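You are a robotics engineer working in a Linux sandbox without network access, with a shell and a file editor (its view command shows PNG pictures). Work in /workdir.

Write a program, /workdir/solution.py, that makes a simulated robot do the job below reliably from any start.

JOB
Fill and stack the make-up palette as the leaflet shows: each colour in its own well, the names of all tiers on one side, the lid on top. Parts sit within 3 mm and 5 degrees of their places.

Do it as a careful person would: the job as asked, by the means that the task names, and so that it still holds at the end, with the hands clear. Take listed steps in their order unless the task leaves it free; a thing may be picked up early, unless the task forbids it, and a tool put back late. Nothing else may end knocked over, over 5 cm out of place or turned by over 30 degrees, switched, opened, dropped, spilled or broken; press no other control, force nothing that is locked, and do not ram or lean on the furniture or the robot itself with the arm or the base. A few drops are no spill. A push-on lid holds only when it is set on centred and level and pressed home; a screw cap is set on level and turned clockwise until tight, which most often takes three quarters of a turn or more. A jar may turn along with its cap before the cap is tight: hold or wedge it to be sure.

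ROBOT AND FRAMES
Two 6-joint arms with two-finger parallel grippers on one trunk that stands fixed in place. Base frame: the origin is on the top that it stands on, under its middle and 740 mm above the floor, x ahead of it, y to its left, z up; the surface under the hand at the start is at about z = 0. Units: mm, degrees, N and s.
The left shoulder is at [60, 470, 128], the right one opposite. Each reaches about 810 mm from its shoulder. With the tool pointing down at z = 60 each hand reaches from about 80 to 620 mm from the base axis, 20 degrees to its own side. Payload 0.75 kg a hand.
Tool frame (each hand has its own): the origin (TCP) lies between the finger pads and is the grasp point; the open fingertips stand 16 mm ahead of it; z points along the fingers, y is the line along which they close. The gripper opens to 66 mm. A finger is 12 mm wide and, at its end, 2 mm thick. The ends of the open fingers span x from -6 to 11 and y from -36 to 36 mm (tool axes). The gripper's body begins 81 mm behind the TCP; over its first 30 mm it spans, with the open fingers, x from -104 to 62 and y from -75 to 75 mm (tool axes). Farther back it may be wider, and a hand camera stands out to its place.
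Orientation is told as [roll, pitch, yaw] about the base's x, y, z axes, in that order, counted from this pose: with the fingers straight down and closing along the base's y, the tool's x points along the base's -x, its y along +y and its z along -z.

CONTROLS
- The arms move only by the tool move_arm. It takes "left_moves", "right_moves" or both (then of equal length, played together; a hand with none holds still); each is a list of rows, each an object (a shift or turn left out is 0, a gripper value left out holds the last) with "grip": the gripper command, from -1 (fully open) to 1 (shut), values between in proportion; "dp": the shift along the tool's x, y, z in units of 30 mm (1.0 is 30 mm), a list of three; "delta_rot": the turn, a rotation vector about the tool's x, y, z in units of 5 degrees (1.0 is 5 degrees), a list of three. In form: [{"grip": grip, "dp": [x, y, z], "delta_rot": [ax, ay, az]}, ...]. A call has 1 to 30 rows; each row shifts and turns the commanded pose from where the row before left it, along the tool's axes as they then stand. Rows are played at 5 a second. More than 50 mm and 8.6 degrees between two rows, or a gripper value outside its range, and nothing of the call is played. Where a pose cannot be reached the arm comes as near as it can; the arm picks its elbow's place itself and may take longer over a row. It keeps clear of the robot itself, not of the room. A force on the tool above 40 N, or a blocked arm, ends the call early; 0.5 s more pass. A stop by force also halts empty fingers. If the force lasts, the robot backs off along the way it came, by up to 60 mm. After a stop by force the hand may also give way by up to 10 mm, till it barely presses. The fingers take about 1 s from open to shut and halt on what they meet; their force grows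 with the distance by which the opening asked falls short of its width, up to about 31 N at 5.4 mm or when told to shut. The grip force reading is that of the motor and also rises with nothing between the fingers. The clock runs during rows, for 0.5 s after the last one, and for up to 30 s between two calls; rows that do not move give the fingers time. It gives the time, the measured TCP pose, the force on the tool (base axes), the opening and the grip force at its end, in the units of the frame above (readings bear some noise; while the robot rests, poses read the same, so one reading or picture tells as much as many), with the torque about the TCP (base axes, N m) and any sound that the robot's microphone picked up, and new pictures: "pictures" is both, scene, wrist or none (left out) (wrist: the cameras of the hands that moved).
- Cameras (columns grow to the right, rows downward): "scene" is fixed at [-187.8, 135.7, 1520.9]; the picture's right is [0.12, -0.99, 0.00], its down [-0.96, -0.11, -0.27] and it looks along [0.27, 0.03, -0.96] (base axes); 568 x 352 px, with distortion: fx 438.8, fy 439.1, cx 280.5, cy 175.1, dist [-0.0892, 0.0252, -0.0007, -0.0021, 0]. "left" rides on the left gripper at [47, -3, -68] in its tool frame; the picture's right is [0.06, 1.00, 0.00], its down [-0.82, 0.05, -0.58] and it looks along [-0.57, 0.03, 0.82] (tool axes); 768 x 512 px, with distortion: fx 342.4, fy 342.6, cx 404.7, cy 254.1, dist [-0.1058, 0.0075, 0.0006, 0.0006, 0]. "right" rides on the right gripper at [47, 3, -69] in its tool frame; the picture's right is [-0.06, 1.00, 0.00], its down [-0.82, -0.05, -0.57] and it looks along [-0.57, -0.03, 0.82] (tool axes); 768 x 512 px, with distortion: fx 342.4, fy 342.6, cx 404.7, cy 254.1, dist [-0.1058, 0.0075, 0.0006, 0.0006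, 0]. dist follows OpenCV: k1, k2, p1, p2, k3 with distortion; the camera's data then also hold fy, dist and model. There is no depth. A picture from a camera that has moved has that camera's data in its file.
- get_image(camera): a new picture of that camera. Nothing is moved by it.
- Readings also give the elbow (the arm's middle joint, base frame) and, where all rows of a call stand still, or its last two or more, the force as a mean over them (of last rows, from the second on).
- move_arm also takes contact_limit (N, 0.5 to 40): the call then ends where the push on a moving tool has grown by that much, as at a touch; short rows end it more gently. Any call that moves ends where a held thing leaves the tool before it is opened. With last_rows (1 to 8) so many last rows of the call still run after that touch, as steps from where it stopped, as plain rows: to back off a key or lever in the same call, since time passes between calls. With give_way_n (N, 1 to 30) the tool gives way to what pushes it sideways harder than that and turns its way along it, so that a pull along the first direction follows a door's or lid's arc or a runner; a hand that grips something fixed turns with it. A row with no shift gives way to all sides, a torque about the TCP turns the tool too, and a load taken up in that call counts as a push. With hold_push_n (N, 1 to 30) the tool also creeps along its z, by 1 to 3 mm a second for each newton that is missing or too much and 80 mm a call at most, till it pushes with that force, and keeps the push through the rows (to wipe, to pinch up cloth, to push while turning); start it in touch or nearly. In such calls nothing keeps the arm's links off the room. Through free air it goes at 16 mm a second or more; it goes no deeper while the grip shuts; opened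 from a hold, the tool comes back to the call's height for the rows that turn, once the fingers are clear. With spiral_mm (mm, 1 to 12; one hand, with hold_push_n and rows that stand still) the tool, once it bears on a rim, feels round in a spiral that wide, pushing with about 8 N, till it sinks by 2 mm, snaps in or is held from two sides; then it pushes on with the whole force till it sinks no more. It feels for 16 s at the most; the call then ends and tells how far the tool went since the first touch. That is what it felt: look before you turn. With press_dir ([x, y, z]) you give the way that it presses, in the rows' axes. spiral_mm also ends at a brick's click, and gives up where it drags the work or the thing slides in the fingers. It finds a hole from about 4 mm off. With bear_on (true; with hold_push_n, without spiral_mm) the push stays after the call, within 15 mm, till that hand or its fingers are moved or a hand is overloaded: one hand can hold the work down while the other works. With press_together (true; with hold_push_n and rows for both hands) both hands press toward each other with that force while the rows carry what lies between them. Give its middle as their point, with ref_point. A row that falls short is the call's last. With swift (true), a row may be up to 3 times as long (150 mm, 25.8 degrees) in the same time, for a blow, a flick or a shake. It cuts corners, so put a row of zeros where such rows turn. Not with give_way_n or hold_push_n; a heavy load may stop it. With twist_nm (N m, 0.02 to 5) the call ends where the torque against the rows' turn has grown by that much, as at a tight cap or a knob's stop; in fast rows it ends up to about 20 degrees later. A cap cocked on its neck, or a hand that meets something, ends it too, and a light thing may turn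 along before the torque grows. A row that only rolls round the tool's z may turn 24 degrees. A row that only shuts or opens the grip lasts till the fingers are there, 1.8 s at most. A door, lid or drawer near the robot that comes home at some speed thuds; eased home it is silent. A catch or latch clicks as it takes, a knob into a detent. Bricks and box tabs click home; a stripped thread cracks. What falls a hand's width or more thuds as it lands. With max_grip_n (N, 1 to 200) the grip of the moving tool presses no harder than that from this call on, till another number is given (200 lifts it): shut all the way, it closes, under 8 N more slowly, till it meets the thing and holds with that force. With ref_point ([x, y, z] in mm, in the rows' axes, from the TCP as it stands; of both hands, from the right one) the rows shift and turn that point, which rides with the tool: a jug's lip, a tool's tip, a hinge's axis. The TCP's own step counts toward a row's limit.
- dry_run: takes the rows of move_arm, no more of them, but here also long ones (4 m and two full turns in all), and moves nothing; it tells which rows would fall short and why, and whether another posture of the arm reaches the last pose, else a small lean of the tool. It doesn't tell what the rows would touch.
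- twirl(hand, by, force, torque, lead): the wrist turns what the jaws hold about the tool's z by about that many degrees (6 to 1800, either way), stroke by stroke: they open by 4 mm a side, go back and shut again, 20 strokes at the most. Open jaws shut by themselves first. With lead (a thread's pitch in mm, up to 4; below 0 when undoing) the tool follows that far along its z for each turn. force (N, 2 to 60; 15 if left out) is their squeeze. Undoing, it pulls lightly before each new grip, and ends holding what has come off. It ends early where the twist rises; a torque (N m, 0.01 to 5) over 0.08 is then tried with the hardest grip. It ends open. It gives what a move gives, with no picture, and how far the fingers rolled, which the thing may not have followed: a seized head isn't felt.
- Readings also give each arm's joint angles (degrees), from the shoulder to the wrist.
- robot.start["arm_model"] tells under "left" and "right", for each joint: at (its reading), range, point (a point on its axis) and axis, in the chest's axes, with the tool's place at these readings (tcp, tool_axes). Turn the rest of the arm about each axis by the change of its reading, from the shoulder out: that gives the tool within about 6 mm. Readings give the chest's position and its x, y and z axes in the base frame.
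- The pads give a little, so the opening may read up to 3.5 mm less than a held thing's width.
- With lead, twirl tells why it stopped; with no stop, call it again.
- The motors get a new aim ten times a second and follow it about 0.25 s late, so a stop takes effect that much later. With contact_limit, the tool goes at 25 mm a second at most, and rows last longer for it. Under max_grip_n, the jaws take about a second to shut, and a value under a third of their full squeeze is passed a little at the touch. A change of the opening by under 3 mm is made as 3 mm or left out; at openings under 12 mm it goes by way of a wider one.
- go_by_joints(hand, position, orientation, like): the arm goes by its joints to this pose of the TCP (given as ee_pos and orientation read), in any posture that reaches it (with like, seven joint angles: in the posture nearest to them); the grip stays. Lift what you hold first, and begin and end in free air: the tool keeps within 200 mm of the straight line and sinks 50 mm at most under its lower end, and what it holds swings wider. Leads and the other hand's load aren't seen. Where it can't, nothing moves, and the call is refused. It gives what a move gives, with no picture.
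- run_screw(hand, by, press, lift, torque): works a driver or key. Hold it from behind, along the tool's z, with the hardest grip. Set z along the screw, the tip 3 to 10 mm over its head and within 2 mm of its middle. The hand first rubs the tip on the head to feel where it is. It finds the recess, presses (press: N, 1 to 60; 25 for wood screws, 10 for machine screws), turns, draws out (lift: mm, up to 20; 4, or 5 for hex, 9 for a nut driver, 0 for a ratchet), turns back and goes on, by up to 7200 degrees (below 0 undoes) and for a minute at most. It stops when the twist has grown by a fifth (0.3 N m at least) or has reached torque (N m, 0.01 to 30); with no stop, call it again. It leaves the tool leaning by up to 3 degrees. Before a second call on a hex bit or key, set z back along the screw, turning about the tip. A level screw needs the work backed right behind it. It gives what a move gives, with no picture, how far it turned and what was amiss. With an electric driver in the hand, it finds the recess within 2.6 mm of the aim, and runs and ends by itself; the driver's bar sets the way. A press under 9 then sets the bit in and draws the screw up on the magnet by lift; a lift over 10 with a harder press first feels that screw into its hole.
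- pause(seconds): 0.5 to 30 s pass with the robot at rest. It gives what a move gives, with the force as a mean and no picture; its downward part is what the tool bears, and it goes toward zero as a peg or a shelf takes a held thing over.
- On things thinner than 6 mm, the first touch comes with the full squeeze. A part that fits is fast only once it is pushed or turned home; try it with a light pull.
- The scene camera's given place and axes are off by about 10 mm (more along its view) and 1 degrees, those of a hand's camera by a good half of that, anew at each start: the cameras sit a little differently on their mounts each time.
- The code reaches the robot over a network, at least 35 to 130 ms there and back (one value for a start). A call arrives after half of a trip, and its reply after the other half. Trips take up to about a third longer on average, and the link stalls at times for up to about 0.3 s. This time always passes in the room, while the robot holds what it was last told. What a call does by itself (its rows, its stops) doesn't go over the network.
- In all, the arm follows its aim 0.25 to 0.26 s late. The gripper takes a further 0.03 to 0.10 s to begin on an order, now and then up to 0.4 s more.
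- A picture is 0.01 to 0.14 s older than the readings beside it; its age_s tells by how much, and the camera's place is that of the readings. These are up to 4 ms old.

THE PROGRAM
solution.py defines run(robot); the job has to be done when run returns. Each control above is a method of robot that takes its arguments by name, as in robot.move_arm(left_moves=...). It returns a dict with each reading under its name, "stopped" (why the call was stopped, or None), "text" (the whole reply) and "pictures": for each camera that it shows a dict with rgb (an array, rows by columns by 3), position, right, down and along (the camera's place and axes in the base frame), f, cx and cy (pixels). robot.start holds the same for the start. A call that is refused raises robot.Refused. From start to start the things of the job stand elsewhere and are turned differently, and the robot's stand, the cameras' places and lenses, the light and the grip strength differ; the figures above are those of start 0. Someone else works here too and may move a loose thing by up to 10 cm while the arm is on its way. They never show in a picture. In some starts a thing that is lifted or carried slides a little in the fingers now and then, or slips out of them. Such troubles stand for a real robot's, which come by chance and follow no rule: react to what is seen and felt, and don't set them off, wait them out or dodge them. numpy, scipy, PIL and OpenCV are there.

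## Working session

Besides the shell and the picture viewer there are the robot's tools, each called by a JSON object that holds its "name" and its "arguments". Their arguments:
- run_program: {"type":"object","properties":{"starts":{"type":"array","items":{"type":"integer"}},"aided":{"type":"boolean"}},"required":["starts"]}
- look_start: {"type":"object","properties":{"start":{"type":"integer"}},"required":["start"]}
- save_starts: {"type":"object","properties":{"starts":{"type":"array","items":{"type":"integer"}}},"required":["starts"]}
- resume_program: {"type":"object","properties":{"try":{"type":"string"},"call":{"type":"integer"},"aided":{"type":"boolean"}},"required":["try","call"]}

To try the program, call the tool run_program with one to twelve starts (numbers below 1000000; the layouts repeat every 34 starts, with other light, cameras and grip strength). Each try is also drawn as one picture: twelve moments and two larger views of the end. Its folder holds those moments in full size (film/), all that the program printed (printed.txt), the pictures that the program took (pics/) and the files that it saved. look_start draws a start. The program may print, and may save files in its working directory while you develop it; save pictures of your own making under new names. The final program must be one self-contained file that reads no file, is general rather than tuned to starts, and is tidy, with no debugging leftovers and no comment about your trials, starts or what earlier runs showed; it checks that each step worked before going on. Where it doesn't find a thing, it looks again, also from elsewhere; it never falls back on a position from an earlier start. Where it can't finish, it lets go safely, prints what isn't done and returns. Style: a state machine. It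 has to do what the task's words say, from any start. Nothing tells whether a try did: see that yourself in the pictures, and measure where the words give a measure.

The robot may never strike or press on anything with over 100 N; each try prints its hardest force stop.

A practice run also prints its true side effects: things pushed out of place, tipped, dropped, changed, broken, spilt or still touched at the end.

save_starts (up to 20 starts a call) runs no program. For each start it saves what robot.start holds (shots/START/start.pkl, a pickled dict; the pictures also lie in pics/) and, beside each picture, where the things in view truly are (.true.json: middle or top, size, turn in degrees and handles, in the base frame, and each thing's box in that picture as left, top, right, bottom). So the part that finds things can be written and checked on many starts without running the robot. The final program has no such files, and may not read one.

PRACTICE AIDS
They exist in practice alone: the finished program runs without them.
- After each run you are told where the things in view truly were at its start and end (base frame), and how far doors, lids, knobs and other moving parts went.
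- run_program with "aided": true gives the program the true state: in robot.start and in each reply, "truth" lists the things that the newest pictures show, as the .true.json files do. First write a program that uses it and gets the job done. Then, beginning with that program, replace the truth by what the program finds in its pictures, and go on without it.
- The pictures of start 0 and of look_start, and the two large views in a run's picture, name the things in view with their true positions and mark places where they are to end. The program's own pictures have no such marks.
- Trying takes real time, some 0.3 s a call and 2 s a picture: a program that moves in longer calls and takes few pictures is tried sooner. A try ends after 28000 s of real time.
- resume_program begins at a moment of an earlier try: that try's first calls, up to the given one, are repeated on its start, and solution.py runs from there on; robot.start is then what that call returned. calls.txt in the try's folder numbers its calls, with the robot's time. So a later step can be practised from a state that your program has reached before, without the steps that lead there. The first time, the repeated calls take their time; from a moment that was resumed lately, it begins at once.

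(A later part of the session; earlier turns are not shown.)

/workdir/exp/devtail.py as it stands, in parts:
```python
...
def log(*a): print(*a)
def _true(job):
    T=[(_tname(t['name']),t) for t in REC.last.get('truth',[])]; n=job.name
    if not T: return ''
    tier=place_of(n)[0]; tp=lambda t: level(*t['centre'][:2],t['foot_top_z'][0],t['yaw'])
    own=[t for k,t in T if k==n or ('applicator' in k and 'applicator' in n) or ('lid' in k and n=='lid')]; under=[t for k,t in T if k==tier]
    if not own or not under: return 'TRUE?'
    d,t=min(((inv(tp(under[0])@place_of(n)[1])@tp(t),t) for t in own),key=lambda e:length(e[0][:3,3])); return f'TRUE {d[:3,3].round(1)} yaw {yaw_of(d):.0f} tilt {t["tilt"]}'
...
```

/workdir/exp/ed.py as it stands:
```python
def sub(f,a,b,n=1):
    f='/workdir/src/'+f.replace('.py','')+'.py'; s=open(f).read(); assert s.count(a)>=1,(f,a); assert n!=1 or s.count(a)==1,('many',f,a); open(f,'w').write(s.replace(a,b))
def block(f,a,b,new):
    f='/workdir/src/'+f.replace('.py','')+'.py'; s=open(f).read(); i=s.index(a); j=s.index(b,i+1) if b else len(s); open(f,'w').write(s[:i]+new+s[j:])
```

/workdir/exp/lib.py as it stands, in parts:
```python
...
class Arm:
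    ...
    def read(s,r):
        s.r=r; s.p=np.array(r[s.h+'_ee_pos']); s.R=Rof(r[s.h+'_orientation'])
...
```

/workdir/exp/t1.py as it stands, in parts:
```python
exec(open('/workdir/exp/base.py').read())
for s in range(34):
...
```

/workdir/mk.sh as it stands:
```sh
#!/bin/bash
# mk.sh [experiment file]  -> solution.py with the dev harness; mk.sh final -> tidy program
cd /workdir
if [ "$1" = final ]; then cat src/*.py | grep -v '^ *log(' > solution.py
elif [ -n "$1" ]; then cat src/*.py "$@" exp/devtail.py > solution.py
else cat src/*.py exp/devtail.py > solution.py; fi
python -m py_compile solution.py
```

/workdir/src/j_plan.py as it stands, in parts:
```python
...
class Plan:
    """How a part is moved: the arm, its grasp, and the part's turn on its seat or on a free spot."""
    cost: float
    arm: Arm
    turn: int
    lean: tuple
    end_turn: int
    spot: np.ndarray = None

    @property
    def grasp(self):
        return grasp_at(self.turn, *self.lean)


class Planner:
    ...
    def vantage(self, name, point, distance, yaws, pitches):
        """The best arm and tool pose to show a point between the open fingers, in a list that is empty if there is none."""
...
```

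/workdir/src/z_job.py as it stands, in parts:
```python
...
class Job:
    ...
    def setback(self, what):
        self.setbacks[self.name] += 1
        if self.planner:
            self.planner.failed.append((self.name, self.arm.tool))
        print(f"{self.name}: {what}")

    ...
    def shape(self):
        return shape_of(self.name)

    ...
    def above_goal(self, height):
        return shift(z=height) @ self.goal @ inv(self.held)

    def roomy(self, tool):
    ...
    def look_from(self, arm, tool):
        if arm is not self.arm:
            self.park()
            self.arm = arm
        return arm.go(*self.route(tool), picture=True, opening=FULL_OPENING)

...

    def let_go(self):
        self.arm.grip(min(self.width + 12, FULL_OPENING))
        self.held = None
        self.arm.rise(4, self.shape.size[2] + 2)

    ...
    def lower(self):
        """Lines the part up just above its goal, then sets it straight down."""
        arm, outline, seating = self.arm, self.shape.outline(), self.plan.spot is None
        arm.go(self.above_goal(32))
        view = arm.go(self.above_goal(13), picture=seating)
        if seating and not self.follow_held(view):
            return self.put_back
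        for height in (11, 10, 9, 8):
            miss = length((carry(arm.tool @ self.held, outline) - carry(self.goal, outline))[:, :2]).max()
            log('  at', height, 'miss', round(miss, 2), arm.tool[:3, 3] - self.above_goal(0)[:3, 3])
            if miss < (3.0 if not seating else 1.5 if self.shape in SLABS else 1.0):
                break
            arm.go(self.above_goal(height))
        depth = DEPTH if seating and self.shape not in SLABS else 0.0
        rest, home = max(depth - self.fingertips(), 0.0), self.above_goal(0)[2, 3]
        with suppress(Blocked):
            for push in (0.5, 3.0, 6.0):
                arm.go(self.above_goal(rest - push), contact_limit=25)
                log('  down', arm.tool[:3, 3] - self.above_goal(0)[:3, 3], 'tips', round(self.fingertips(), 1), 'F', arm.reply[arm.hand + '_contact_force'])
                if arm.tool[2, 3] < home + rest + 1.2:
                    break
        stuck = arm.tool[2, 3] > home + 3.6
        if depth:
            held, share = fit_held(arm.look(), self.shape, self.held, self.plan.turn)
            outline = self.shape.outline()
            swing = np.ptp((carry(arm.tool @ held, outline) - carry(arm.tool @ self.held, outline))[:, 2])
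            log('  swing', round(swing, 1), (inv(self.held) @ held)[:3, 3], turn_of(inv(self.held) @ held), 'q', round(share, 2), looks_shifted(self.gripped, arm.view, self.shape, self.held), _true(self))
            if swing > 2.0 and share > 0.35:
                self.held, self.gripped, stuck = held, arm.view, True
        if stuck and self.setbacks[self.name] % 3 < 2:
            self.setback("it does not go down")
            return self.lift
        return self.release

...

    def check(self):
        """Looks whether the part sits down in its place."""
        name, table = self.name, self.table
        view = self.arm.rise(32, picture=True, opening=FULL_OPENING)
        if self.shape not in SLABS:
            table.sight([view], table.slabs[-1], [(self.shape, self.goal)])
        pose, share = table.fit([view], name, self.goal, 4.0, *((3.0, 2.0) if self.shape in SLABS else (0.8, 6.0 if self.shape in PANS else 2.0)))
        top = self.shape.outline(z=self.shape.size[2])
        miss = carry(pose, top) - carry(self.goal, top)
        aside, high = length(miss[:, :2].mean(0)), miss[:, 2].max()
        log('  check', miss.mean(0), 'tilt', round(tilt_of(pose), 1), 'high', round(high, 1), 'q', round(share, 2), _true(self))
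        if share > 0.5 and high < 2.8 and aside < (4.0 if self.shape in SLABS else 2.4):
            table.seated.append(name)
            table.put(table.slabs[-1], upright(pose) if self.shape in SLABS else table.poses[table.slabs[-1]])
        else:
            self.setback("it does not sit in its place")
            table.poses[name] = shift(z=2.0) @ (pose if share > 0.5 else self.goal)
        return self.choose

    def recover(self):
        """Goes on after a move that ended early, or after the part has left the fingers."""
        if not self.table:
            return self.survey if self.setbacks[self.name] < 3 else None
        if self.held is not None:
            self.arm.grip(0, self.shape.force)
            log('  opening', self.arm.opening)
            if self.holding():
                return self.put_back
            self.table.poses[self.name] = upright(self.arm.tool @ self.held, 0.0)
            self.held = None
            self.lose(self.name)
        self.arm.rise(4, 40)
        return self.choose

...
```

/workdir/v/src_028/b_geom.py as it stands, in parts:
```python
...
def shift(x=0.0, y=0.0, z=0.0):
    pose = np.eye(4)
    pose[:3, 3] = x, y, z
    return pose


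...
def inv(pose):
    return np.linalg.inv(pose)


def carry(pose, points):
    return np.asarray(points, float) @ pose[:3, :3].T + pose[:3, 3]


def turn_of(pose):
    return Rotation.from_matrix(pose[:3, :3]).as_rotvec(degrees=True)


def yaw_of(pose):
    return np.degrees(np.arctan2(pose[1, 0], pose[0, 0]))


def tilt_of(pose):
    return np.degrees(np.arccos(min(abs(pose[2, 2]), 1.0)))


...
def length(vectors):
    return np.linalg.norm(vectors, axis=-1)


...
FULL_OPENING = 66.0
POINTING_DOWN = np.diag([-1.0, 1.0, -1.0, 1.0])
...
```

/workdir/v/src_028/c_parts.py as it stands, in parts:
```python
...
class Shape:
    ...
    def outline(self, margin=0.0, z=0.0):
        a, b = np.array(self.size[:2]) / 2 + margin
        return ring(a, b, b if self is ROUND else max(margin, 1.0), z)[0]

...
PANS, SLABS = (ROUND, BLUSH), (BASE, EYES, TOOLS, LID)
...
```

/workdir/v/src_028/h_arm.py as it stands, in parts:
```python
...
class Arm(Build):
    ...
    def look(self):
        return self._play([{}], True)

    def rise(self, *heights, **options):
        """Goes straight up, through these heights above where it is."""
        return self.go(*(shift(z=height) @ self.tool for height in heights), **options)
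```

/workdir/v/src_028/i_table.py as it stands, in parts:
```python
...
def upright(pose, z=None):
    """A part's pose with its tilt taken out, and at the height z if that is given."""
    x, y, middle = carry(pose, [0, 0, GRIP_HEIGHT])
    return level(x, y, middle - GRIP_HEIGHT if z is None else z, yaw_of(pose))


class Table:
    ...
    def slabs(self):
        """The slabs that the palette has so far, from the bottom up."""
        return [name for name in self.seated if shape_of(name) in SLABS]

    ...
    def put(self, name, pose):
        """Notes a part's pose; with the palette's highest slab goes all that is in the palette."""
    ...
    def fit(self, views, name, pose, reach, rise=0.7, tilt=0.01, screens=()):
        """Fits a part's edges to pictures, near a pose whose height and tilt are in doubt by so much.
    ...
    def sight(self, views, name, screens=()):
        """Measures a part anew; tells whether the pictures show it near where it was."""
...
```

```bash
cd /workdir; cat exp/chk.py; cat exp/devtail.py; python3 exp/chk.py 025 026 028 2>&1 | tail -40 | cut -c1-200
```

```text
import sys,glob,re,numpy as np
np.set_printoptions(precision=2,suppress=True,linewidth=200)
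vec=lambda s:np.array(s.split(),float)
R={}
for d in sorted(sum((glob.glob(f'/workdir/runs/{p}*') for p in sys.argv[1:]),[])):
    for l in open(d+'/out.txt'):
        m=re.match(r'([A-Z_]+) (.*) \[call (\d+)\]',l)
        if m: st=m
        m=re.match(r'  check \[(.*?)\] tilt (\S+) high (\S+) q (\S+)',l)
        if m:
            k=st[2].split()[-1]; v=vec(m[1]); R.setdefault(k,[]).append((np.hypot(*v[:2]),v[2],float(m[2]),float(m[3]),float(m[4])))
            t=re.search(r'TRUE \[(.*?)\] yaw (\S+) tilt (\S+)',l)
            if t and float(t[3])>0 or float(m[3])>1.8 or float(m[2])>3: print(d[-11:],st[2],st[3],l.strip()[:120])
for k,v in R.items():
    v=np.array(v); print(k,len(v),*(f'{n} {np.percentile(v[:,i],p)}' for i,(n,p) in enumerate((('aside',[50,95,100]),('z',[0,50,100]),('tilt',[50,95,100]),('high',[50,95,100]),('q',[0,5,50])))))

# ===== development harness =====
import pickle as _pickle, sys as _sys, time as _time, traceback as _tb
class _Rec:
    def __init__(s,robot):
        s._r=robot; s.start=robot.start; s.Refused=robot.Refused; s.f=open('log.pk','wb'); s.n=0; s.put('start',{},robot.start)
    def put(s,name,k,r):
        d=dict(r); s.last=r
        if d.get('pictures'): d['pictures']={c:dict(p,rgb=cv2.imencode('.png',p['rgb'])[1]) for c,p in d['pictures'].items()}
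        _pickle.dump((name,k,d),s.f); s.f.flush()
    def __getattr__(s,name):
        def call(**k):
            try: r=getattr(s._r,name)(**k)
            except s.Refused as e: s.put(name,k,{'refused':str(e)}); s.n+=1; print('  REFUSED',name,e); raise
            s.n+=1; s.put(name,k,r)
            if r.get('stopped'): print('  STOPPED',s.n,r['stopped'])
            return r
        return call
def _tname(n): return n.replace(' eyeshadow','').replace('palette base','base').replace('palette ','').replace('blush pan','blush')
def _truth(r): return {_tname(t['name']):t for t in r.get('truth',[])}
def log(*a): print(*a)
def _true(job):
    T=[(_tname(t['name']),t) for t in REC.last.get('truth',[])]; n=job.name
    if not T: return ''
    tier=place_of(n)[0]; tp=lambda t: level(*t['centre'][:2],t['foot_top_z'][0],t['yaw'])
    own=[t for k,t in T if k==n or ('applicator' in k and 'applicator' in n) or ('lid' in k and n=='lid')]; under=[t for k,t in T if k==tier]
    if not own or not under: return 'TRUE?'
    d,t=min(((inv(tp(under[0])@place_of(n)[1])@tp(t),t) for t in own),key=lambda e:length(e[0][:3,3])); return f'TRUE {d[:3,3].round(1)} yaw {yaw_of(d):.0f} tilt {t["tilt"]}'
_run=run
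def run(robot):
    np.set_printoptions(precision=2,suppress=True,linewidth=200)
    old=_sys.stdout; _sys.stdout=open('out.txt','w',buffering=1); t0=_time.time(); rec=_Rec(robot); globals()['REC']=rec
    try: _run(rec)
    except Exception: _tb.print_exc(file=_sys.stdout); print(_tb.format_exc()[-600:],file=old)
    _sys.stdout=old; print('calls',rec.n,'real',round(_time.time()-t0)); print(open('out.txt').read()[-200:])
025_start13 brown pan 177 check [-0.05 -0.12  1.19] tilt 8.8 high 3.2 q 1.0 TRUE [ 0.4  0.2 -1. ] yaw -119 tilt 9
025_start23 silver pan 198 check [0.42 0.01 0.69] tilt 6.6 high 2.2 q 0.89 TRUE [0.2 0.4 0. ] yaw 17 tilt 0
025_start24 cream pan 131 check [0.04 0.15 1.01] tilt 6.5 high 2.5 q 0.97 TRUE [-0.  -0.3  0. ] yaw 34 tilt 0
/025_start3 silver pan 207 check [ 0.71  0.55 -0.51] tilt 7.9 high 1.3 q 0.89 TRUE [-0.2 -0.4  0. ] yaw -48 tilt 0
/026_start2 first applicator 434 check [ 0.36 -3.64  0.25] tilt 1.0 high 0.7 q 0.74 TRUE [-3.  -0.6  0. ] yaw -0 tilt 4
/026_start4 pink blush 60 check [-0.36  0.24  1.2 ] tilt 2.2 high 2.2 q 1.0 TRUE [-0.1  0.9  0. ] yaw -180 tilt 0
/028_start9 silver pan 240 check [-0.22 -0.18 -0.29] tilt 5.8 high 1.1 q 0.86 TRUE [-0.1 -0.4  0. ] yaw 3 tilt 0
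blush 48 aside [0.47 0.81 0.92] z [-0.84  0.49  1.54] tilt [0.5  1.76 3.  ] high [0.75 1.73 2.2 ] q [1. 1. 1.]
tier 45 aside [0.46 0.97 1.23] z [-0.89 -0.29  0.53] tilt [0.3 0.5 0.7] high [0.   0.88 1.1 ] q [0.6  0.63 0.7 ]
pan 151 aside [0.44 0.85 1.08] z [-1.18 -0.11  1.27] tilt [0.7 2.3 8.8] high [0.1  1.35 3.2 ] q [0.86 0.97 1.  ]
applicator 29 aside [0.93 1.54 3.66] z [-0.31  0.08  0.56] tilt [0.8  1.66 1.8 ] high [0.6 1.2 1.6] q [0.64 0.66 0.73]
lid 14 aside [0.85 1.53 1.56] z [-0.33  0.2   0.54] tilt [0.4  0.57 0.7 ] high [1.  1.2 1.2] q [0.85 0.85 0.86]
```

```bash
cd /workdir; sed -n 1,178p src/e_edges.py
```

```text
# ------------------------------------------------------------------------------------------- edges

def image_normals(view, points, tangents):
    pixels = view.project(points)
    along = view.project(points + 0.1 * tangents) - pixels
    return pixels, along[:, ::-1] * [-1, 1] / np.maximum(length(along), 1e-9)[:, None]


def edge_profiles(view, pixels, normals, reach):
    """The colour gradient across edges: offsets in pixels, gradients, and where they are in sight."""
    offsets = np.arange(-reach - 0.5, reach + 0.6, 0.5)
    line = pixels[:, None] + offsets[:, None] * normals[:, None]
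    sideways = normals[:, None, ::-1] * [-1, 1]
    colours = sum(sample(view.rgb, line + k * sideways) for k in (-1.5, 0, 1.5)) / 3
    gradients = (colours[:, 2:] - colours[:, :-2]) / np.sqrt(colours.mean((1, 2), keepdims=True) + 20)
    return offsets[1:-1], gradients, view.shows(line[:, 1:-1])


def peaks_of(offsets, strength):
    """Marks the local maxima of profiles and gives their places between the samples."""
    before, here, after = strength[:, :-2], strength[:, 1:-1], strength[:, 2:]
    places = offsets[1:-1] + 0.25 * (after - before) / np.maximum(2 * here - before - after, 1e-6)
    return np.where((here > before) & (here >= after), here, 0.0), places


def fit_face(views, shape, pose, reach, spread, turn=0):
    """Fits the border of a pan's top, within reach; spread is the doubt in the six ways of nudge, turned by turn.

    The first edge from the inside, by hue or by brightness too, is the colour's or else the metal rim's.
    Gives the pose and the share of the whole border that was found where the pose has it."""
    points, outward = shape.border(2.0)
    points = points * [1, 1, 0]
    top, total = pose @ shift(z=shape.size[2]), len(points) * len(views)
    tangents = np.cross([0, 0, 1], outward) @ top[:3, :3].T

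    def moved(x):
        return top @ rot(2, turn) @ nudge(x) @ rot(2, -turn)

    def fitted(brightness, rim):
        found = []
        for view, pixels, normals, offsets, gradients, shown in profiles:
            strength, places = peaks_of(offsets, length(gradients - (1 - brightness) * gradients.mean(2, keepdims=True)))
            strength *= shown[:, 1:-1]
            clear = strength > np.maximum(0.15, 0.35 * strength.max(1, keepdims=True))
            edges = pixels + places[np.arange(len(points)), clear.argmax(1)][:, None] * normals
            good = clear.any(1) & view.shows(pixels)
            found.append((view, (points + rim * outward)[good], edges[good], normals[good]))

        def misfit(x):
            return np.concatenate([((view.project(carry(moved(x), border)) - edges) * normals).sum(1) / 0.5
                                   for view, border, edges, normals in found])

        x = solve(misfit, change, spread, width=1.5)
        errors = misfit(x)
        cost = np.log1p((errors / 1.5) ** 2).sum() + total - len(errors) + ((x / spread) ** 2).sum()
        return cost, x, (np.abs(errors) < 2).sum() / total

    change = np.zeros(6)
    for window in (reach, reach / 2 + 0.5, 1.5):
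        profiles = []
        for view in views:
            scale = view.focal[0] / length(top[:3, 3] - view.camera[:3, 3])
            pixels, normals = image_normals(view, carry(moved(change), points), tangents)
            profiles.append((view, pixels, normals, *edge_profiles(view, pixels, normals, np.ceil(window * scale + 1.5))))
        fits = [fitted(brightness, rim) for brightness in (1.0, 0.15) for rim in (0.0, (shape.size[1] - shape.face[1]) / 2)]
        _, change, share = min(fits, key=lambda fit: fit[0])
    return moved(change) @ shift(z=-shape.size[2]), share


def slab_edges(shape, eye, filled):
    """The edges of a tier or the lid that can be seen from eye: points and outward normals."""
    def seen(edge, least=-9.0, most=9.0):
        points, normals = edge
        lean = ((eye - points) * normals).sum(1) / (eye[2] - points[:, 2])
        return [array[(least < lean) & (lean < most)] for array in edge]

    (a, b), top = np.array(shape.face) / 2, shape.size[2]
    ledge = ring(shape.size[0] / 2, shape.size[1] / 2, 3.0, SHOULDER)
    edges = [seen(ledge, least=-0.85 if shape.wells else -9.0),
             seen(ring(shape.size[0] / 2, shape.size[1] / 2, 3.0, 0.3, step=6.0), least=0.15)]
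    if shape.wells:
        edges += [seen(ring(a, b, 2.0, SHOULDER), least=0.3), seen(ring(a, b, 2.0, top - CHAMFER), least=-1.0),
                  ring(a - CHAMFER, b - CHAMFER, 2.0, top, step=6.0)]
    for centre in set(shape.wells) - set(filled):
        edges += [seen(ring(*shape.well, top - CHAMFER, centre), most=1.0),
                  seen(ring(*shape.well, SHOULDER + 0.3, centre), most=-0.3),
                  ring(*np.array(shape.well) + CHAMFER, top, centre, step=6.0)]
    return [np.vstack(arrays) for arrays in zip(*edges)]


def applicator_edges(eye):
    """The outline of an applicator's handle and of its two tips as seen from eye."""
    def outline(a, b, radius, centre=0.0):
        points, normals = ring(a, b, radius, middle, centre, step=1.5)
        lean = ((eye - points) * normals).sum(1, keepdims=True) / (eye[2] - middle)
        rounding = radius * ((normals - lean * [0, 0, 1]) / np.hypot(1, lean) - normals)
        points = points + rounding - np.sign(lean) * [0, 0, middle - 0.2 - radius]
        clear = (lean[:, 0] < 0) | (np.abs(normals[:, 0]) < 0.3) | (normals[:, 0] * centre > 0)
        clear &= np.abs(points[:, 0]) > 27 if centre * eye[0] < 0 else True
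        return points[clear], normals[clear]

    a, b, middle = np.array(APPLICATOR.size) / 2
    edges = [outline(*np.array(APPLICATOR.face) / 2, 2.0)] + [outline(8.7, b, 3.2, side * (a - 8.7)) for side in (-1, 1)]
    return [np.vstack(arrays) for arrays in zip(*edges)]


def edges_in_sight(view, shape, pose, contents, screens):
    """The edges of a part and of its contents that a picture shows: points and outward normals.

    contents are the shapes and places of the parts in its wells; screens are the shapes and poses of parts in front."""
    def shown(points, normals, screens):
        clear = view.shows(view.project(carry(pose, points)), screens)
        return points[clear], normals[clear]

    eye, filled = carry(inv(pose), view.camera[:3, 3]), [place[0, 3] for _, place in contents]
    own = applicator_edges(eye) if shape is APPLICATOR else slab_edges(shape, eye, filled)
    edges = [shown(*own, [*screens, *((part, pose @ place) for part, place in contents)])]
    for part, place in contents:
        points, normals = applicator_edges(eye - place[:3, 3]) if part is APPLICATOR else part.border(4.0)
        proud = points[:, 2] > DEPTH
        edges.append(shown(carry(place, points[proud]), normals[proud], screens))
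    return [np.vstack(arrays) for arrays in zip(*edges)]


def best_step(slopes, offsets, profiles, window, ways):
    """The two shifts and the turn, within a window, that lay the edges on the strongest gradients."""
    grid = np.linspace(-window, window, 2 * int(np.ceil(window / 0.5)) + 1)
    steps = np.array(list(itertools.product(grid, grid, 0.7 * grid))) @ np.eye(6)[ways]
    smooth = cv2.GaussianBlur(profiles, (7, 1), 1.2)
    places = np.clip(np.rint((steps @ slopes.T - offsets[0]) * 2), 0, len(offsets) - 1).astype(int)
    return steps[smooth[np.arange(len(slopes)), places].sum(1).argmax()]


def fit_edges(views, shape, pose, reach, spread, contents=(), screens=(), ways=(0, 1, 5)):
    """Fits a tier, the lid or an applicator to the edges in pictures, as fit_face does a pan; it searches three ways.

    Gives the pose and the share that was found of the edges in sight, or less if crosswise ones are missing."""
    change, spread = np.zeros(6), np.array(spread, float)
    for window in (reach, 1.0):
        slopes, profiles, crosswise = [], [], []
        now = pose @ nudge(change)
        for view in views:
            points, outward = edges_in_sight(view, shape, now, contents, screens)
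            pixels, normals = image_normals(view, carry(now, points), np.cross([0, 0, 1], outward) @ now[:3, :3].T)
            slopes.append(np.transpose([((view.project(carry(now @ nudge(d), points)) - pixels) * normals).sum(1) * 10
                                        for d in np.eye(6) / 10]))
            offsets, gradients, shown = edge_profiles(view, pixels, normals, np.ceil(window * 6))
            profiles.append(np.sqrt(np.minimum(length(gradients), 2.0) * shown + 0.03))
            crosswise.extend(np.abs(outward[:, 0]) > 0.7)
        slopes, profiles = np.vstack(slopes), np.vstack(profiles).astype(np.float32)
        if len(slopes) < 30:
            return pose, 0.0
        few = slice(None, None, len(slopes) // 400 + 1)
        step = best_step(slopes[few], offsets, profiles[few], window, list(ways))
        strength, places = peaks_of(offsets, profiles)
        weight = np.maximum(strength - 0.35, 0)
        for blur in (1.5, 1.0, 0.8, 0.7, 0.7, 0.7):
            gaps = places - (slopes @ step)[:, None]
            pull = weight * np.exp(-0.5 * (gaps / blur) ** 2)
            trust = pull.sum(1) / (pull.sum(1) + 0.15)
            gap = (pull * gaps).sum(1) / (pull.sum(1) + 1e-9)
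            information = (slopes.T * trust) @ slopes / 4 + np.diag(spread ** -2)
            step += np.linalg.solve(information, slopes.T @ (trust * gap) / 4 - (change + step) / spread ** 2)
        change += step
    return pose @ nudge(change), min(trust.mean(), (trust[crosswise].sum() + 20 * trust.mean()) / (sum(crosswise) + 20))


def looks_shifted(before, view, shape, held):
    """Whether the part between the fingers looks shifted against an earlier picture of it."""
    area = np.zeros(view.free.shape, np.uint8)
    top = view.project(carry(view.tool @ held, shape.outline(0.3, shape.size[2])))
    rows, columns = np.nonzero(cv2.fillConvexPoly(area, cv2.convexHull(np.int32(top)), 1) * view.free)
    old, new = np.sqrt(before.slopes()[rows, columns]), np.sqrt(view.slopes())
    likeness = {down: np.corrcoef(old, new[(rows + down) % len(new), columns])[0, 1] for down in range(-12, 13)}
    return likeness[0] < max(0.45, max(likeness.values()) - 0.1)
```

```bash
cd /workdir; cat > /tmp/e2.py <<'EOF'
import sys; sys.path.insert(0,'/workdir/exp')
from ed import *
sub('j_plan','''    spot: np.ndarray = None
''','''    spot: np.ndarray = None
    dodge: tuple = (0.0, 0.0)                   # a shift of the aim, away from a rim that has caught the part
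''')
sub('z_job','''        return shift(z=height) @ self.goal @ inv(self.held)
''','''        return shift(*self.plan.dodge, height) @ self.goal @ inv(self.held)
''')
sub('z_job','''            miss = length((carry(arm.tool @ self.held, outline) - carry(self.goal, outline))[:, :2]).max()
''','''            miss = length((carry(arm.tool @ self.held, outline) - carry(self.goal, outline))[:, :2] - self.plan.dodge).max()
''')
block('z_job','''            outline = self.shape.outline()
            swing =''','''        if stuck and''','''            points = carry(arm.tool @ held, outline)
            swing = (points - carry(arm.tool @ self.held, outline))[:, 2]
            log('  swing', round(np.ptp(swing), 1), (inv(self.held) @ held)[:3, 3], turn_of(inv(self.held) @ held), 'q', round(share, 2), self.plan.dodge, _true(self))
            if np.ptp(swing) > 2.0 and share > 0.35:
                downhill = (swing.mean() - swing) @ points[:, :2]
                self.plan.dodge += 0.6 * downhill / length(downhill)
                self.held, self.gripped, stuck = held, arm.view, True
''')
block('z_job','    def check(self):','    def recover(self):','''    def check(self):
        """Looks whether the part sits down in its place, from three sides if that is in doubt."""
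        name, table = self.name, self.table
        looks = [self.flaw(self.arm.rise(32, picture=True, opening=FULL_OPENING))]
        if looks[0][0] > 0.75:
            top, yaw = carry(self.goal, [0, 0, self.shape.size[2]]), yaw_of(self.arm.tool @ POINTING_DOWN)
            for turn in (50, -50):
                for stand in self.planner.vantage(name, top, 65, yaw + turn * np.array([1, 0.5, 1.5, 2, 3]), (0, -10, 10)):
                    looks.append(self.flaw(self.look_from(*stand)))
        flaw, pose = sorted(looks, key=lambda look: look[0])[len(looks) // 2]
        if flaw < 1:
            table.seated.append(name)
            table.put(table.slabs[-1], upright(pose) if self.shape in SLABS else table.poses[table.slabs[-1]])
        else:
            self.setback("it does not sit in its place")
            table.poses[name] = shift(z=2.0) @ pose
        return self.choose

''')
sub('z_job','''    def let_go(self):''','''    def flaw(self, view):
        """How far a picture shows the part off its seat, where 1 is too far, and the part's pose."""
        slab = self.shape in SLABS
        if not slab:
            self.table.sight([view], self.table.slabs[-1], [(self.shape, self.goal)])
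        doubt = (3.0, 2.0) if slab else (0.8, 6.0 if self.shape in PANS else 2.0)
        pose, share = self.table.fit([view], self.name, self.goal, 4.0, *doubt)
        top = self.shape.outline(z=self.shape.size[2])
        miss = carry(pose, top) - carry(self.goal, top)
        log('  check', miss.mean(0), 'tilt', round(tilt_of(pose), 1), 'high', round(miss[:, 2].max(), 1), 'q', round(share, 2), _true(self))
        flaw = max(miss[:, 2].max() / (2.8 if slab else 2.4), length(miss[:, :2].mean(0)) / (4.0 if slab else 2.4))
        return (flaw, pose) if share > 0.5 else (np.inf, self.goal)

    def let_go(self):''')
EOF
python3 /tmp/e2.py; grep -n "^def shift" -A5 src/b_geom.py; grep -n "^def yaw_of" -A3 src/b_geom.py;  grep -n "^POINTING" src/b_geom.py; python3 -c "
import numpy as np
d=(0.,0.); d+=0.6*np.array([1.,2]); print(d)"
```

```text
13:def shift(x=0.0, y=0.0, z=0.0):
14-    pose = np.eye(4)
15-    pose[:3, 3] = x, y, z
16-    return pose
17-
18-
42:def yaw_of(pose):
43-    return np.degrees(np.arctan2(pose[1, 0], pose[0, 0]))
44-
45-
83:POINTING_DOWN = np.diag([-1.0, 1.0, -1.0, 1.0])
[0.6 1.2]
```

```bash
cd /workdir; grep -n "dodge\|def flaw\|ROLLS" src/*.py; sed -n '/    def lower/,/    def put_back/p;/    def release/,/    def recover/p' src/z_job.py
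```

```text
src/j_plan.py:6:ROLLS = (0, -10, 10, -18, 18)                   # only an applicator is slim enough to be gripped with a roll
src/j_plan.py:53:    dodge: tuple = (0.0, 0.0)                   # a shift of the aim, away from a rim that has caught the part
src/j_plan.py:70:    def holds(self, name, pose, rolls=ROLLS):
src/z_job.py:69:        return shift(*self.plan.dodge, height) @ self.goal @ inv(self.held)
src/z_job.py:125:    def flaw(self, view):
src/z_job.py:344:            miss = length((carry(arm.tool @ self.held, outline) - carry(self.goal, outline))[:, :2] - self.plan.dodge).max()
src/z_job.py:362:            log('  swing', round(np.ptp(swing), 1), (inv(self.held) @ held)[:3, 3], turn_of(inv(self.held) @ held), 'q', round(share, 2), self.plan.dodge, _true(self))
src/z_job.py:365:                self.plan.dodge += 0.6 * downhill / length(downhill)
    def lower(self):
        """Lines the part up just above its goal, then sets it straight down."""
        arm, outline, seating = self.arm, self.shape.outline(), self.plan.spot is None
        arm.go(self.above_goal(32))
        view = arm.go(self.above_goal(13), picture=seating)
        if seating and not self.follow_held(view):
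            return self.put_back
        for height in (11, 10, 9, 8):
            miss = length((carry(arm.tool @ self.held, outline) - carry(self.goal, outline))[:, :2] - self.plan.dodge).max()
            log('  at', height, 'miss', round(miss, 2), arm.tool[:3, 3] - self.above_goal(0)[:3, 3])
            if miss < (3.0 if not seating else 1.5 if self.shape in SLABS else 1.0):
                break
            arm.go(self.above_goal(height))
        depth = DEPTH if seating and self.shape not in SLABS else 0.0
        rest, home = max(depth - self.fingertips(), 0.0), self.above_goal(0)[2, 3]
        with suppress(Blocked):
            for push in (0.5, 3.0, 6.0):
                arm.go(self.above_goal(rest - push), contact_limit=25)
                log('  down', arm.tool[:3, 3] - self.above_goal(0)[:3, 3], 'tips', round(self.fingertips(), 1), 'F', arm.reply[arm.hand + '_contact_force'])
                if arm.tool[2, 3] < home + rest + 1.2:
                    break
        stuck = arm.tool[2, 3] > home + 3.6
        if depth:
            held, share = fit_held(arm.look(), self.shape, self.held, self.plan.turn)
            points = carry(arm.tool @ held, outline)
            swing = (points - carry(arm.tool @ self.held, outline))[:, 2]
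            log('  swing', round(np.ptp(swing), 1), (inv(self.held) @ held)[:3, 3], turn_of(inv(self.held) @ held), 'q', round(share, 2), self.plan.dodge, _true(self))
            if np.ptp(swing) > 2.0 and share > 0.35:
                downhill = (swing.mean() - swing) @ points[:, :2]
                self.plan.dodge += 0.6 * downhill / length(downhill)
                self.held, self.gripped, stuck = held, arm.view, True
        if stuck and self.setbacks[self.name] % 3 < 2:
            self.setback("it does not go down")
            return self.lift
        return self.release

    def put_back(self):
    def release(self):
        self.table.poses[self.name] = self.goal
        self.let_go()
        return self.check if self.plan.spot is None else self.choose

    def check(self):
        """Looks whether the part sits down in its place, from three sides if that is in doubt."""
        name, table = self.name, self.table
        looks = [self.flaw(self.arm.rise(32, picture=True, opening=FULL_OPENING))]
        if looks[0][0] > 0.75:
            top, yaw = carry(self.goal, [0, 0, self.shape.size[2]]), yaw_of(self.arm.tool @ POINTING_DOWN)
            for turn in (50, -50):
                for stand in self.planner.vantage(name, top, 65, yaw + turn * np.array([1, 0.5, 1.5, 2, 3]), (0, -10, 10)):
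                    looks.append(self.flaw(self.look_from(*stand)))
        flaw, pose = sorted(looks, key=lambda look: look[0])[len(looks) // 2]
        if flaw < 1:
            table.seated.append(name)
            table.put(table.slabs[-1], upright(pose) if self.shape in SLABS else table.poses[table.slabs[-1]])
        else:
            self.setback("it does not sit in its place")
            table.poses[name] = shift(z=2.0) @ pose
        return self.choose

    def recover(self):
```

```bash
cd /workdir; ./mk.sh && python3 -c "import ast;ast.parse(open('solution.py').read())" && rm -rf v/src_030 && cp -r src v/src_030; df -h /workdir | tail -1; cat exp/sumry.py
```

```text
/dev/vda        252G  9.3G   72G  12% /
import sys,glob,re,numpy as np
np.set_printoptions(precision=2,suppress=True,linewidth=200)
vec=lambda s:np.array(s.split(),float)
G=[];H=[];A=[];D=[];C=[];N=[]
for d in sorted(sum((glob.glob(f'/workdir/runs/{p}*') for p in sys.argv[1:]),[])):
    T=open(d+'/out.txt').read().splitlines(); st='';ev=[];n=0
    for l in T:
        m=re.match(r'([A-Z_]+) (.*) \[call (\d+)\]',l)
        if m:
            st=m; 
            if m[1]=='LOWER': n=0
            continue
        if l.startswith('  at grasp'): A.append(vec(re.search(r'\[(.*?)\]',l)[1]))
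        elif l.startswith('  at '): n+=1
        elif l.startswith('  gripped'): G.append(vec(re.search(r'\[(.*?)\]',l)[1]))
        elif l.startswith('  down'): D.append(vec(re.search(r'\[(.*?)\]',l)[1])); N.append(n)
        elif l.startswith('  held'):
            s=float(re.search(r'slid (\S+)',l)[1]); H.append(s)
            if s>2: ev.append(f'   ~{st[2]}@{st[3]} '+l.strip()[:90])
        elif l.startswith('  STOPPED') and 'LOWER' in st[1]: ev.append(f'   ~{st[2]}@{st[3]} '+l.strip()[:70])
        elif l.startswith('  check'):
            m=re.search(r'TRUE \[(.*?)\] yaw (\S+) tilt (\S+)',l)
            if m and (abs(vec(m[1])).max()>1.9 or float(m[3])>0): ev.append(f'   !{st[2]}@{st[3]} '+l.strip()[:110])
        elif not l.startswith(' '): ev.append(f'   {st[1]}@{st[3]} '+l[:110])
    print(d.split('/')[-1],'calls',st[3],'relays',sum('spot [' in l for l in T)); print('\n'.join(ev))
for n,x in (('at grasp',A),('gripped',G),('down',D)):
    x=np.array(x); print(n,len(x),'xy',np.percentile(np.hypot(x[:,0],x[:,1]),[50,90,100]),'z',np.percentile(x[:,2],[0,10,50,90,100]))
print('stages',np.bincount(N),'slid',np.percentile(H,[50,90,97]))
```

{"name": "run_program", "arguments": {"starts": [1,11,12,26,27,28], "aided": true}}

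```text
start 1: the program ran to its end; ended at 1077 s after 446 calls; force stops 0; side effects: none; picture: runs/030_start1/film.png
truly, at the start (base frame, mm): palette base middle [296.0, 161.0, 11.0], turned -83.0 degrees; pink blush pan middle [417.0, 119.0, 5.0], turned 175.0 degrees; beige blush pan middle [402.0, 188.0, 5.0], turned 179.0 degrees; orange blush pan middle [451.0, 439.0, 5.0], turned 85.0 degrees; pink palette tier middle [208.0, 392.0, 11.0], turned -91.0 degrees; cream eyeshadow pan middle [389.0, -51.0, 6.0], turned -141.0 degrees; yellow eyeshadow pan middle [333.0, -10.0, 6.0], turned -15.0 degrees; orange eyeshadow pan middle [210.0, 226.0, 6.0], turned -129.0 degrees; red eyeshadow pan middle [139.0, 187.0, 6.0], turned 32.0 degrees; brown eyeshadow pan middle [414.0, 359.0, 6.0], turned 112.0 degrees; teal palette tier middle [323.0, 382.0, 11.0], turned -79.0 degrees; silver eyeshadow pan middle [604.0, -143.0, 6.0], turned 176.0 degrees; green eyeshadow pan middle [270.0, -23.0, 6.0], turned 60.0 degrees; blue eyeshadow pan middle [271.0, -219.0, 6.0], turned -34.0 degrees; purple eyeshadow pan middle [138.0, 319.0, 6.0], turned 14.0 degrees; black eyeshadow pan middle [355.0, -140.0, 6.0], turned -48.0 degrees
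truly, at the end (base frame, mm): palette base middle [295.0, 161.0, 11.0], turned -83.0 degrees; pink palette tier middle [295.0, 161.0, 27.0], turned -83.0 degrees; teal palette tier middle [295.0, 161.0, 43.0], turned -83.0 degrees; white palette tier middle [294.0, 160.0, 59.0], turned -83.0 degrees; palette lid middle [295.0, 160.0, 72.0], turned -83.0 degrees; face tissues box middle [650.0, -430.0, 60.0], turned -81.0 degrees
calls 446 real 1063
 [-0.6, -0.1, 4.8]
RELEASE lid [call 442]
CHECK lid [call 444]
  check [ 0.75 -0.86 -0.04] tilt 0.5 high 0.8 q 0.86 TRUE?
CHOOSE lid [call 445]
FINISH lid [call 445]
The palette is filled and closed.

start 11: the program ran to its end; ended at 1020 s after 405 calls; force stops 0; side effects: none; picture: runs/030_start11/film.png
truly, at the start (base frame, mm): palette base middle [329.0, 53.0, 11.0], turned -94.0 degrees; pink blush pan middle [513.0, -31.0, 5.0], turned 80.0 degrees; beige blush pan middle [477.0, 164.0, 5.0], turned -175.0 degrees; orange blush pan middle [571.0, 365.0, 5.0], turned -169.0 degrees; pink palette tier middle [163.0, 284.0, 11.0], turned 83.0 degrees; cream eyeshadow pan middle [142.0, 33.0, 6.0], turned 122.0 degrees; yellow eyeshadow pan middle [416.0, -58.0, 6.0], turned -68.0 degrees; orange eyeshadow pan middle [398.0, 93.0, 6.0], turned 27.0 degrees; red eyeshadow pan middle [238.0, 151.0, 6.0], turned -111.0 degrees; brown eyeshadow pan middle [201.0, -85.0, 6.0], turned 58.0 degrees; teal palette tier middle [386.0, 301.0, 11.0], turned -85.0 degrees; silver eyeshadow pan middle [482.0, -131.0, 6.0], turned -108.0 degrees; green eyeshadow pan middle [501.0, 231.0, 6.0], turned -61.0 degrees; blue eyeshadow pan middle [597.0, -270.0, 6.0], turned 17.0 degrees; purple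 eyeshadow pan middle [332.0, 453.0, 6.0], turned -91.0 degrees; black eyeshadow pan middle [410.0, 3.0, 6.0], turned -81.0 degrees
truly, at the end (base frame, mm): palette base middle [329.0, 53.0, 11.0], turned -94.0 degrees; pink palette tier middle [329.0, 52.0, 27.0], turned -94.0 degrees; teal palette tier middle [329.0, 52.0, 43.0], turned -94.0 degrees; white palette tier middle [328.0, 51.0, 59.0], turned -94.0 degrees; eyeshadow applicator middle [332.0, 99.0, 69.0], turned -94.0 degrees; eyeshadow applicator middle [325.0, 4.0, 69.0], turned 86.0 degrees; palette lid middle [328.0, 51.0, 72.0], turned -94.0 degrees; face tissues box middle [700.0, -530.0, 60.0], turned -81.0 degrees
calls 405 real 1004
4.3 F [2.3, 4.6, 5.4]
RELEASE lid [call 401]
CHECK lid [call 403]
  check [0.1  0.   0.25] tilt 0.2 high 0.6 q 0.86 TRUE?
CHOOSE lid [call 404]
FINISH lid [call 404]
The palette is filled and closed.

start 12: the program ran to its end; ended at 1116 s after 420 calls; force stops 0; side effects: none; picture: runs/030_start12/film.png
truly, at the start (base frame, mm): palette base middle [364.0, 56.0, 11.0], turned -90.0 degrees; pink blush pan middle [244.0, 235.0, 5.0], turned 56.0 degrees; beige blush pan middle [465.0, 283.0, 5.0], turned -161.0 degrees; orange blush pan middle [481.0, 40.0, 5.0], turned 175.0 degrees; pink palette tier middle [241.0, 433.0, 11.0], turned 98.0 degrees; cream eyeshadow pan middle [299.0, -119.0, 6.0], turned -127.0 degrees; yellow eyeshadow pan middle [463.0, -179.0, 6.0], turned 27.0 degrees; orange eyeshadow pan middle [493.0, 133.0, 6.0], turned -162.0 degrees; red eyeshadow pan middle [380.0, -87.0, 6.0], turned 26.0 degrees; brown eyeshadow pan middle [595.0, 310.0, 6.0], turned -78.0 degrees; teal palette tier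 middle [377.0, 309.0, 11.0], turned -90.0 degrees; silver eyeshadow pan middle [411.0, -160.0, 6.0], turned -111.0 degrees; green eyeshadow pan middle [116.0, 120.0, 6.0], turned -92.0 degrees; blue eyeshadow pan middle [169.0, 142.0, 6.0], turned -109.0 degrees; purple eyeshadow pan middle [503.0, 410.0, 6.0], turned 110.0 degrees; black eyeshadow pan middle [288.0, -9.0, 6.0], turned -46.0 degrees
truly, at the end (base frame, mm): palette base middle [420.0, 76.0, 11.0], turned -91.0 degrees; pink palette tier middle [419.0, 75.0, 27.0], turned -91.0 degrees; teal palette tier middle [419.0, 75.0, 43.0], turned -91.0 degrees; white palette tier middle [418.0, 75.0, 59.0], turned -91.0 degrees; palette lid middle [419.0, 75.0, 72.0], turned 90.0 degrees; face tissues box middle [700.0, -530.0, 60.0], turned -81.0 degrees
calls 420 real 1087
F [1.5, -1.4, 5.2]
RELEASE lid [call 416]
CHECK lid [call 418]
  check [ 0.11 -0.07  0.  ] tilt 0.1 high 0.2 q 0.86 TRUE?
CHOOSE lid [call 419]
FINISH lid [call 419]
The palette is filled and closed.

start 26: the program ran to its end; ended at 1053 s after 391 calls; force stops 0; side effects: none; picture: runs/030_start26/film.png
truly, at the start (base frame, mm): palette base middle [329.0, 58.0, 11.0], turned -88.0 degrees; pink blush pan middle [435.0, -109.0, 5.0], turned -16.0 degrees; beige blush pan middle [430.0, 232.0, 5.0], turned -168.0 degrees; orange blush pan middle [424.0, 325.0, 5.0], turned 118.0 degrees; pink palette tier middle [95.0, 221.0, 11.0], turned 1.0 degrees; cream eyeshadow pan middle [208.0, 17.0, 6.0], turned 27.0 degrees; yellow eyeshadow pan middle [512.0, -70.0, 6.0], turned -138.0 degrees; orange eyeshadow pan middle [443.0, 440.0, 6.0], turned -172.0 degrees; red eyeshadow pan middle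 [518.0, 53.0, 6.0], turned 113.0 degrees; brown eyeshadow pan middle [134.0, -45.0, 6.0], turned -31.0 degrees; teal palette tier middle [305.0, 306.0, 11.0], turned -108.0 degrees; silver eyeshadow pan middle [495.0, -131.0, 6.0], turned -4.0 degrees; green eyeshadow pan middle [241.0, 68.0, 6.0], turned 30.0 degrees; blue eyeshadow pan middle [454.0, 79.0, 6.0], turned -134.0 degrees; purple eyeshadow pan middle [206.0, 134.0, 6.0], turned 119.0 degrees; black eyeshadow pan middle [405.0, -288.0, 6.0], turned -51.0 degrees
truly, at the end (base frame, mm): palette base middle [329.0, 58.0, 11.0], turned -88.0 degrees; pink palette tier middle [329.0, 57.0, 27.0], turned -88.0 degrees; teal palette tier middle [330.0, 57.0, 43.0], turned -88.0 degrees; white palette tier middle [330.0, 58.0, 59.0], turned -88.0 degrees; eyeshadow applicator middle [329.0, 105.0, 69.0], turned -88.0 degrees; eyeshadow applicator middle [331.0, 11.0, 69.0], turned -87.0 degrees; palette lid middle [330.0, 58.0, 72.0], turned 92.0 degrees; face tissues box middle [700.0, -530.0, 60.0], turned -81.0 degrees
calls 391 real 1038
F [6.6, 11.7, 0.9]
RELEASE lid [call 387]
CHECK lid [call 389]
  check [ 0.31  0.01 -0.28] tilt 0.4 high 0.5 q 0.87 TRUE?
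CHOOSE lid [call 390]
FINISH lid [call 390]
The palette is filled and closed.

start 27: the program ran to its end; ended at 937 s after 369 calls; force stops 0; side effects: none; picture: runs/030_start27/film.png
truly, at the start (base frame, mm): palette base middle [308.0, -49.0, 11.0], turned -94.0 degrees; pink blush pan middle [412.0, -45.0, 5.0], turned -109.0 degrees; beige blush pan middle [423.0, -234.0, 5.0], turned 82.0 degrees; orange blush pan middle [383.0, -122.0, 5.0], turned 80.0 degrees; pink palette tier middle [203.0, 262.0, 11.0], turned -64.0 degrees; cream eyeshadow pan middle [233.0, 23.0, 6.0], turned 22.0 degrees; yellow eyeshadow pan middle [184.0, -129.0, 6.0], turned -78.0 degrees; orange eyeshadow pan middle [468.0, 62.0, 6.0], turned -24.0 degrees; red eyeshadow pan middle [505.0, -125.0, 6.0], turned -152.0 degrees; brown eyeshadow pan middle [239.0, -60.0, 6.0], turned 139.0 degrees; teal palette tier middle [379.0, 193.0, 11.0], turned -103.0 degrees; silver eyeshadow pan middle [383.0, -472.0, 6.0], turned -42.0 degrees; green eyeshadow pan middle [330.0, 393.0, 6.0], turned 177.0 degrees; blue eyeshadow pan middle [520.0, -296.0, 6.0], turned -3.0 degrees; purple eyeshadow pan middle [560.0, 184.0, 6.0], turned -54.0 degrees; black eyeshadow pan middle [457.0, -353.0, 6.0], turned -96.0 degrees
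truly, at the end (base frame, mm): palette base middle [309.0, -49.0, 11.0], turned -94.0 degrees; pink palette tier middle [309.0, -49.0, 27.0], turned -94.0 degrees; teal palette tier middle [309.0, -49.0, 43.0], turned -94.0 degrees; silver eyeshadow pan middle [314.0, 24.0, 54.0], turned 33.0 degrees; green eyeshadow pan middle [311.0, -12.0, 54.0], turned 65.0 degrees; blue eyeshadow pan middle [309.0, -48.0, 54.0], turned 158.0 degrees; purple eyeshadow pan middle [307.0, -85.0, 54.0], turned -68.0 degrees; white palette tier middle [309.0, -48.0, 59.0], turned -94.0 degrees; palette lid middle [309.0, -48.0, 72.0], turned -94.0 degrees; face tissues box middle [700.0, -630.0, 60.0], turned -81.0 degrees; pen pot middle [700.0, 530.0, 50.0], turned -99.0 degrees
calls 369 real 959
F [1.7, 1.1, 11.7]
RELEASE lid [call 365]
CHECK lid [call 367]
  check [-0.02  0.44  0.94] tilt 0.4 high 1.7 q 0.87 TRUE?
CHOOSE lid [call 368]
FINISH lid [call 368]
The palette is filled and closed.

start 28: the program ran to its end; ended at 975 s after 367 calls; force stops 0; side effects: none; picture: runs/030_start28/film.png
truly, at the start (base frame, mm): palette base middle [265.0, -64.0, 11.0], turned 1.0 degrees; pink blush pan middle [539.0, -209.0, 5.0], turned 128.0 degrees; beige blush pan middle [470.0, -40.0, 5.0], turned -43.0 degrees; orange blush pan middle [452.0, 107.0, 5.0], turned 165.0 degrees; pink palette tier middle [224.0, 150.0, 11.0], turned 132.0 degrees; cream eyeshadow pan middle [460.0, 264.0, 6.0], turned -84.0 degrees; yellow eyeshadow pan middle [491.0, -133.0, 6.0], turned -102.0 degrees; orange eyeshadow pan middle [488.0, 321.0, 6.0], turned 148.0 degrees; red eyeshadow pan middle [530.0, 261.0, 6.0], turned 2.0 degrees; brown eyeshadow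 pan middle [315.0, 23.0, 6.0], turned -31.0 degrees; teal palette tier middle [373.0, 298.0, 11.0], turned 85.0 degrees; silver eyeshadow pan middle [499.0, -373.0, 6.0], turned -67.0 degrees; green eyeshadow pan middle [165.0, 314.0, 6.0], turned 1.0 degrees; blue eyeshadow pan middle [383.0, 147.0, 6.0], turned -146.0 degrees; purple eyeshadow pan middle [618.0, 332.0, 6.0], turned 170.0 degrees; black eyeshadow pan middle [287.0, -136.0, 6.0], turned -170.0 degrees
truly, at the end (base frame, mm): palette base middle [265.0, -64.0, 11.0], turned 2.0 degrees; white palette tier middle [266.0, -62.0, 59.0], turned 2.0 degrees; eyeshadow applicator middle [219.0, -63.0, 69.0], turned 2.0 degrees; palette lid middle [266.0, -62.0, 72.0], turned -178.0 degrees; face tissues box middle [700.0, -530.0, 60.0], turned -81.0 degrees
calls 367 real 986
4.6 F [0.6, 1.3, 8.9]
RELEASE lid [call 363]
CHECK lid [call 365]
  check [1.6  0.25 0.16] tilt 0.5 high 1.1 q 0.86 TRUE?
CHOOSE lid [call 366]
FINISH lid [call 366]
The palette is filled and closed.
```

```bash
cd /workdir; python3 exp/sumry.py 030; grep -h -A12 "applicator" runs/030_start1/out.txt | grep -E "plan|gripped|check|swing" | cut -c1-170 | head -20
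```

```text
030_start1 calls 445 relays 5
   LOWER@375 first applicator: it does not go down
   FINISH@445 The palette is filled and closed.
030_start11 calls 404 relays 1
   INSPECT@47 pink blush: the fingers are not at the right height
   FINISH@404 The palette is filled and closed.
030_start12 calls 419 relays 6
   READ_NAME@38 base: the base is not where it was
   APPROACH@140 yellow pan: the yellow pan is not where it was
   FINISH@419 The palette is filled and closed.
030_start26 calls 390 relays 3
   LOWER@160 orange pan: it does not go down
   !second applicator@374 check [-0.62 -0.21 -0.57] tilt 0.6 high -0.2 q 0.74 TRUE [-94.    0.6   0. ] yaw 0 tilt 0
   FINISH@390 The palette is filled and closed.
030_start27 calls 368 relays 0
   ~teal tier@212 held [ 0.04  0.01 -3.27] [-0.01  0.04 -0.05] slid 3.4 q 0.76 opening 53.7
   ~blue pan@263 held [-0.45  0.01 -3.15] [0.03 0.84 0.  ] slid 3.4 q 0.75 opening 25.8
   FINISH@368 The palette is filled and closed.
030_start28 calls 366 relays 0
   LOWER@80 orange blush: it does not go down
   !second applicator@352 check [-1.34  0.46  0.08] tilt 0.7 high 0.6 q 0.71 TRUE [-94.    0.6   0. ] yaw 0 tilt 0
   FINISH@366 The palette is filled and closed.
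at grasp 129 xy [0.61 1.05 1.46] z [-1.43 -0.92  0.08  0.68  2.54]
gripped 129 xy [0.43 1.   1.84] z [-2.7  -0.77  0.11  0.96  3.3 ]
down 156 xy [0.49 1.2  2.73] z [-0.68 -0.2   0.66  2.27  5.42]
stages [  0 129  19   5   3] slid [3.4 3.4 3.4]
  plan left turn 0 0 lean (0, 0) cost 0.0 spot False
  plan right turn 0 0 lean (0, -10) cost 9.1 spot [140.   0.]
  gripped 10.8 [ 0.51 -0.4   1.7 ] [ 0.78 -0.33 -0.09] q 0.66 tips 3.0
  plan left turn 0 0 lean (0, 0) cost 0.0 spot False
  gripped 10.2 [ 0.39 -0.01 -0.48] [-0.37 -0.69  0.04] q 0.76 tips 5.7
  swing 4.9 [0.65 0.04 0.48] [-0.01 -3.5  -0.18] q 0.78 (0.0, 0.0) TRUE?
  swing 0.0 [ 0.   -0.02 -0.  ] [ 0. -0. -0.] q 0.77 [-0.07  0.6 ] TRUE?
  check [-0.37 -0.    0.47] tilt 0.8 high 1.0 q 0.69 TRUE?
  plan right turn 0 0 lean (0, 0) cost 6.0 spot [140.   0.]
  gripped 10.2 [-0.54 -0.31  0.68] [-0.2  -0.15 -0.12] q 0.68 tips 4.6
  plan left turn 0 0 lean (0, 0) cost 0.0 spot False
  gripped 10.2 [ 0.28 -0.03  0.38] [-0.45 -0.99 -0.02] q 0.77 tips 4.8
  swing 0.0 [ 0.01 -0.02  0.  ] [ 0.01 -0.   -0.02] q 0.7 (0.0, 0.0) TRUE?
  check [-0.21  0.15  0.25] tilt 1.2 high 1.1 q 0.68 TRUE?
  plan right turn 0 180 lean (0, 0) cost 6.0 spot [180.  20.]
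  gripped 53.4 [ 0.56 -0.07 -0.59] [-0.07 -0.1  -0.1 ] q 0.86 tips 5.9
```

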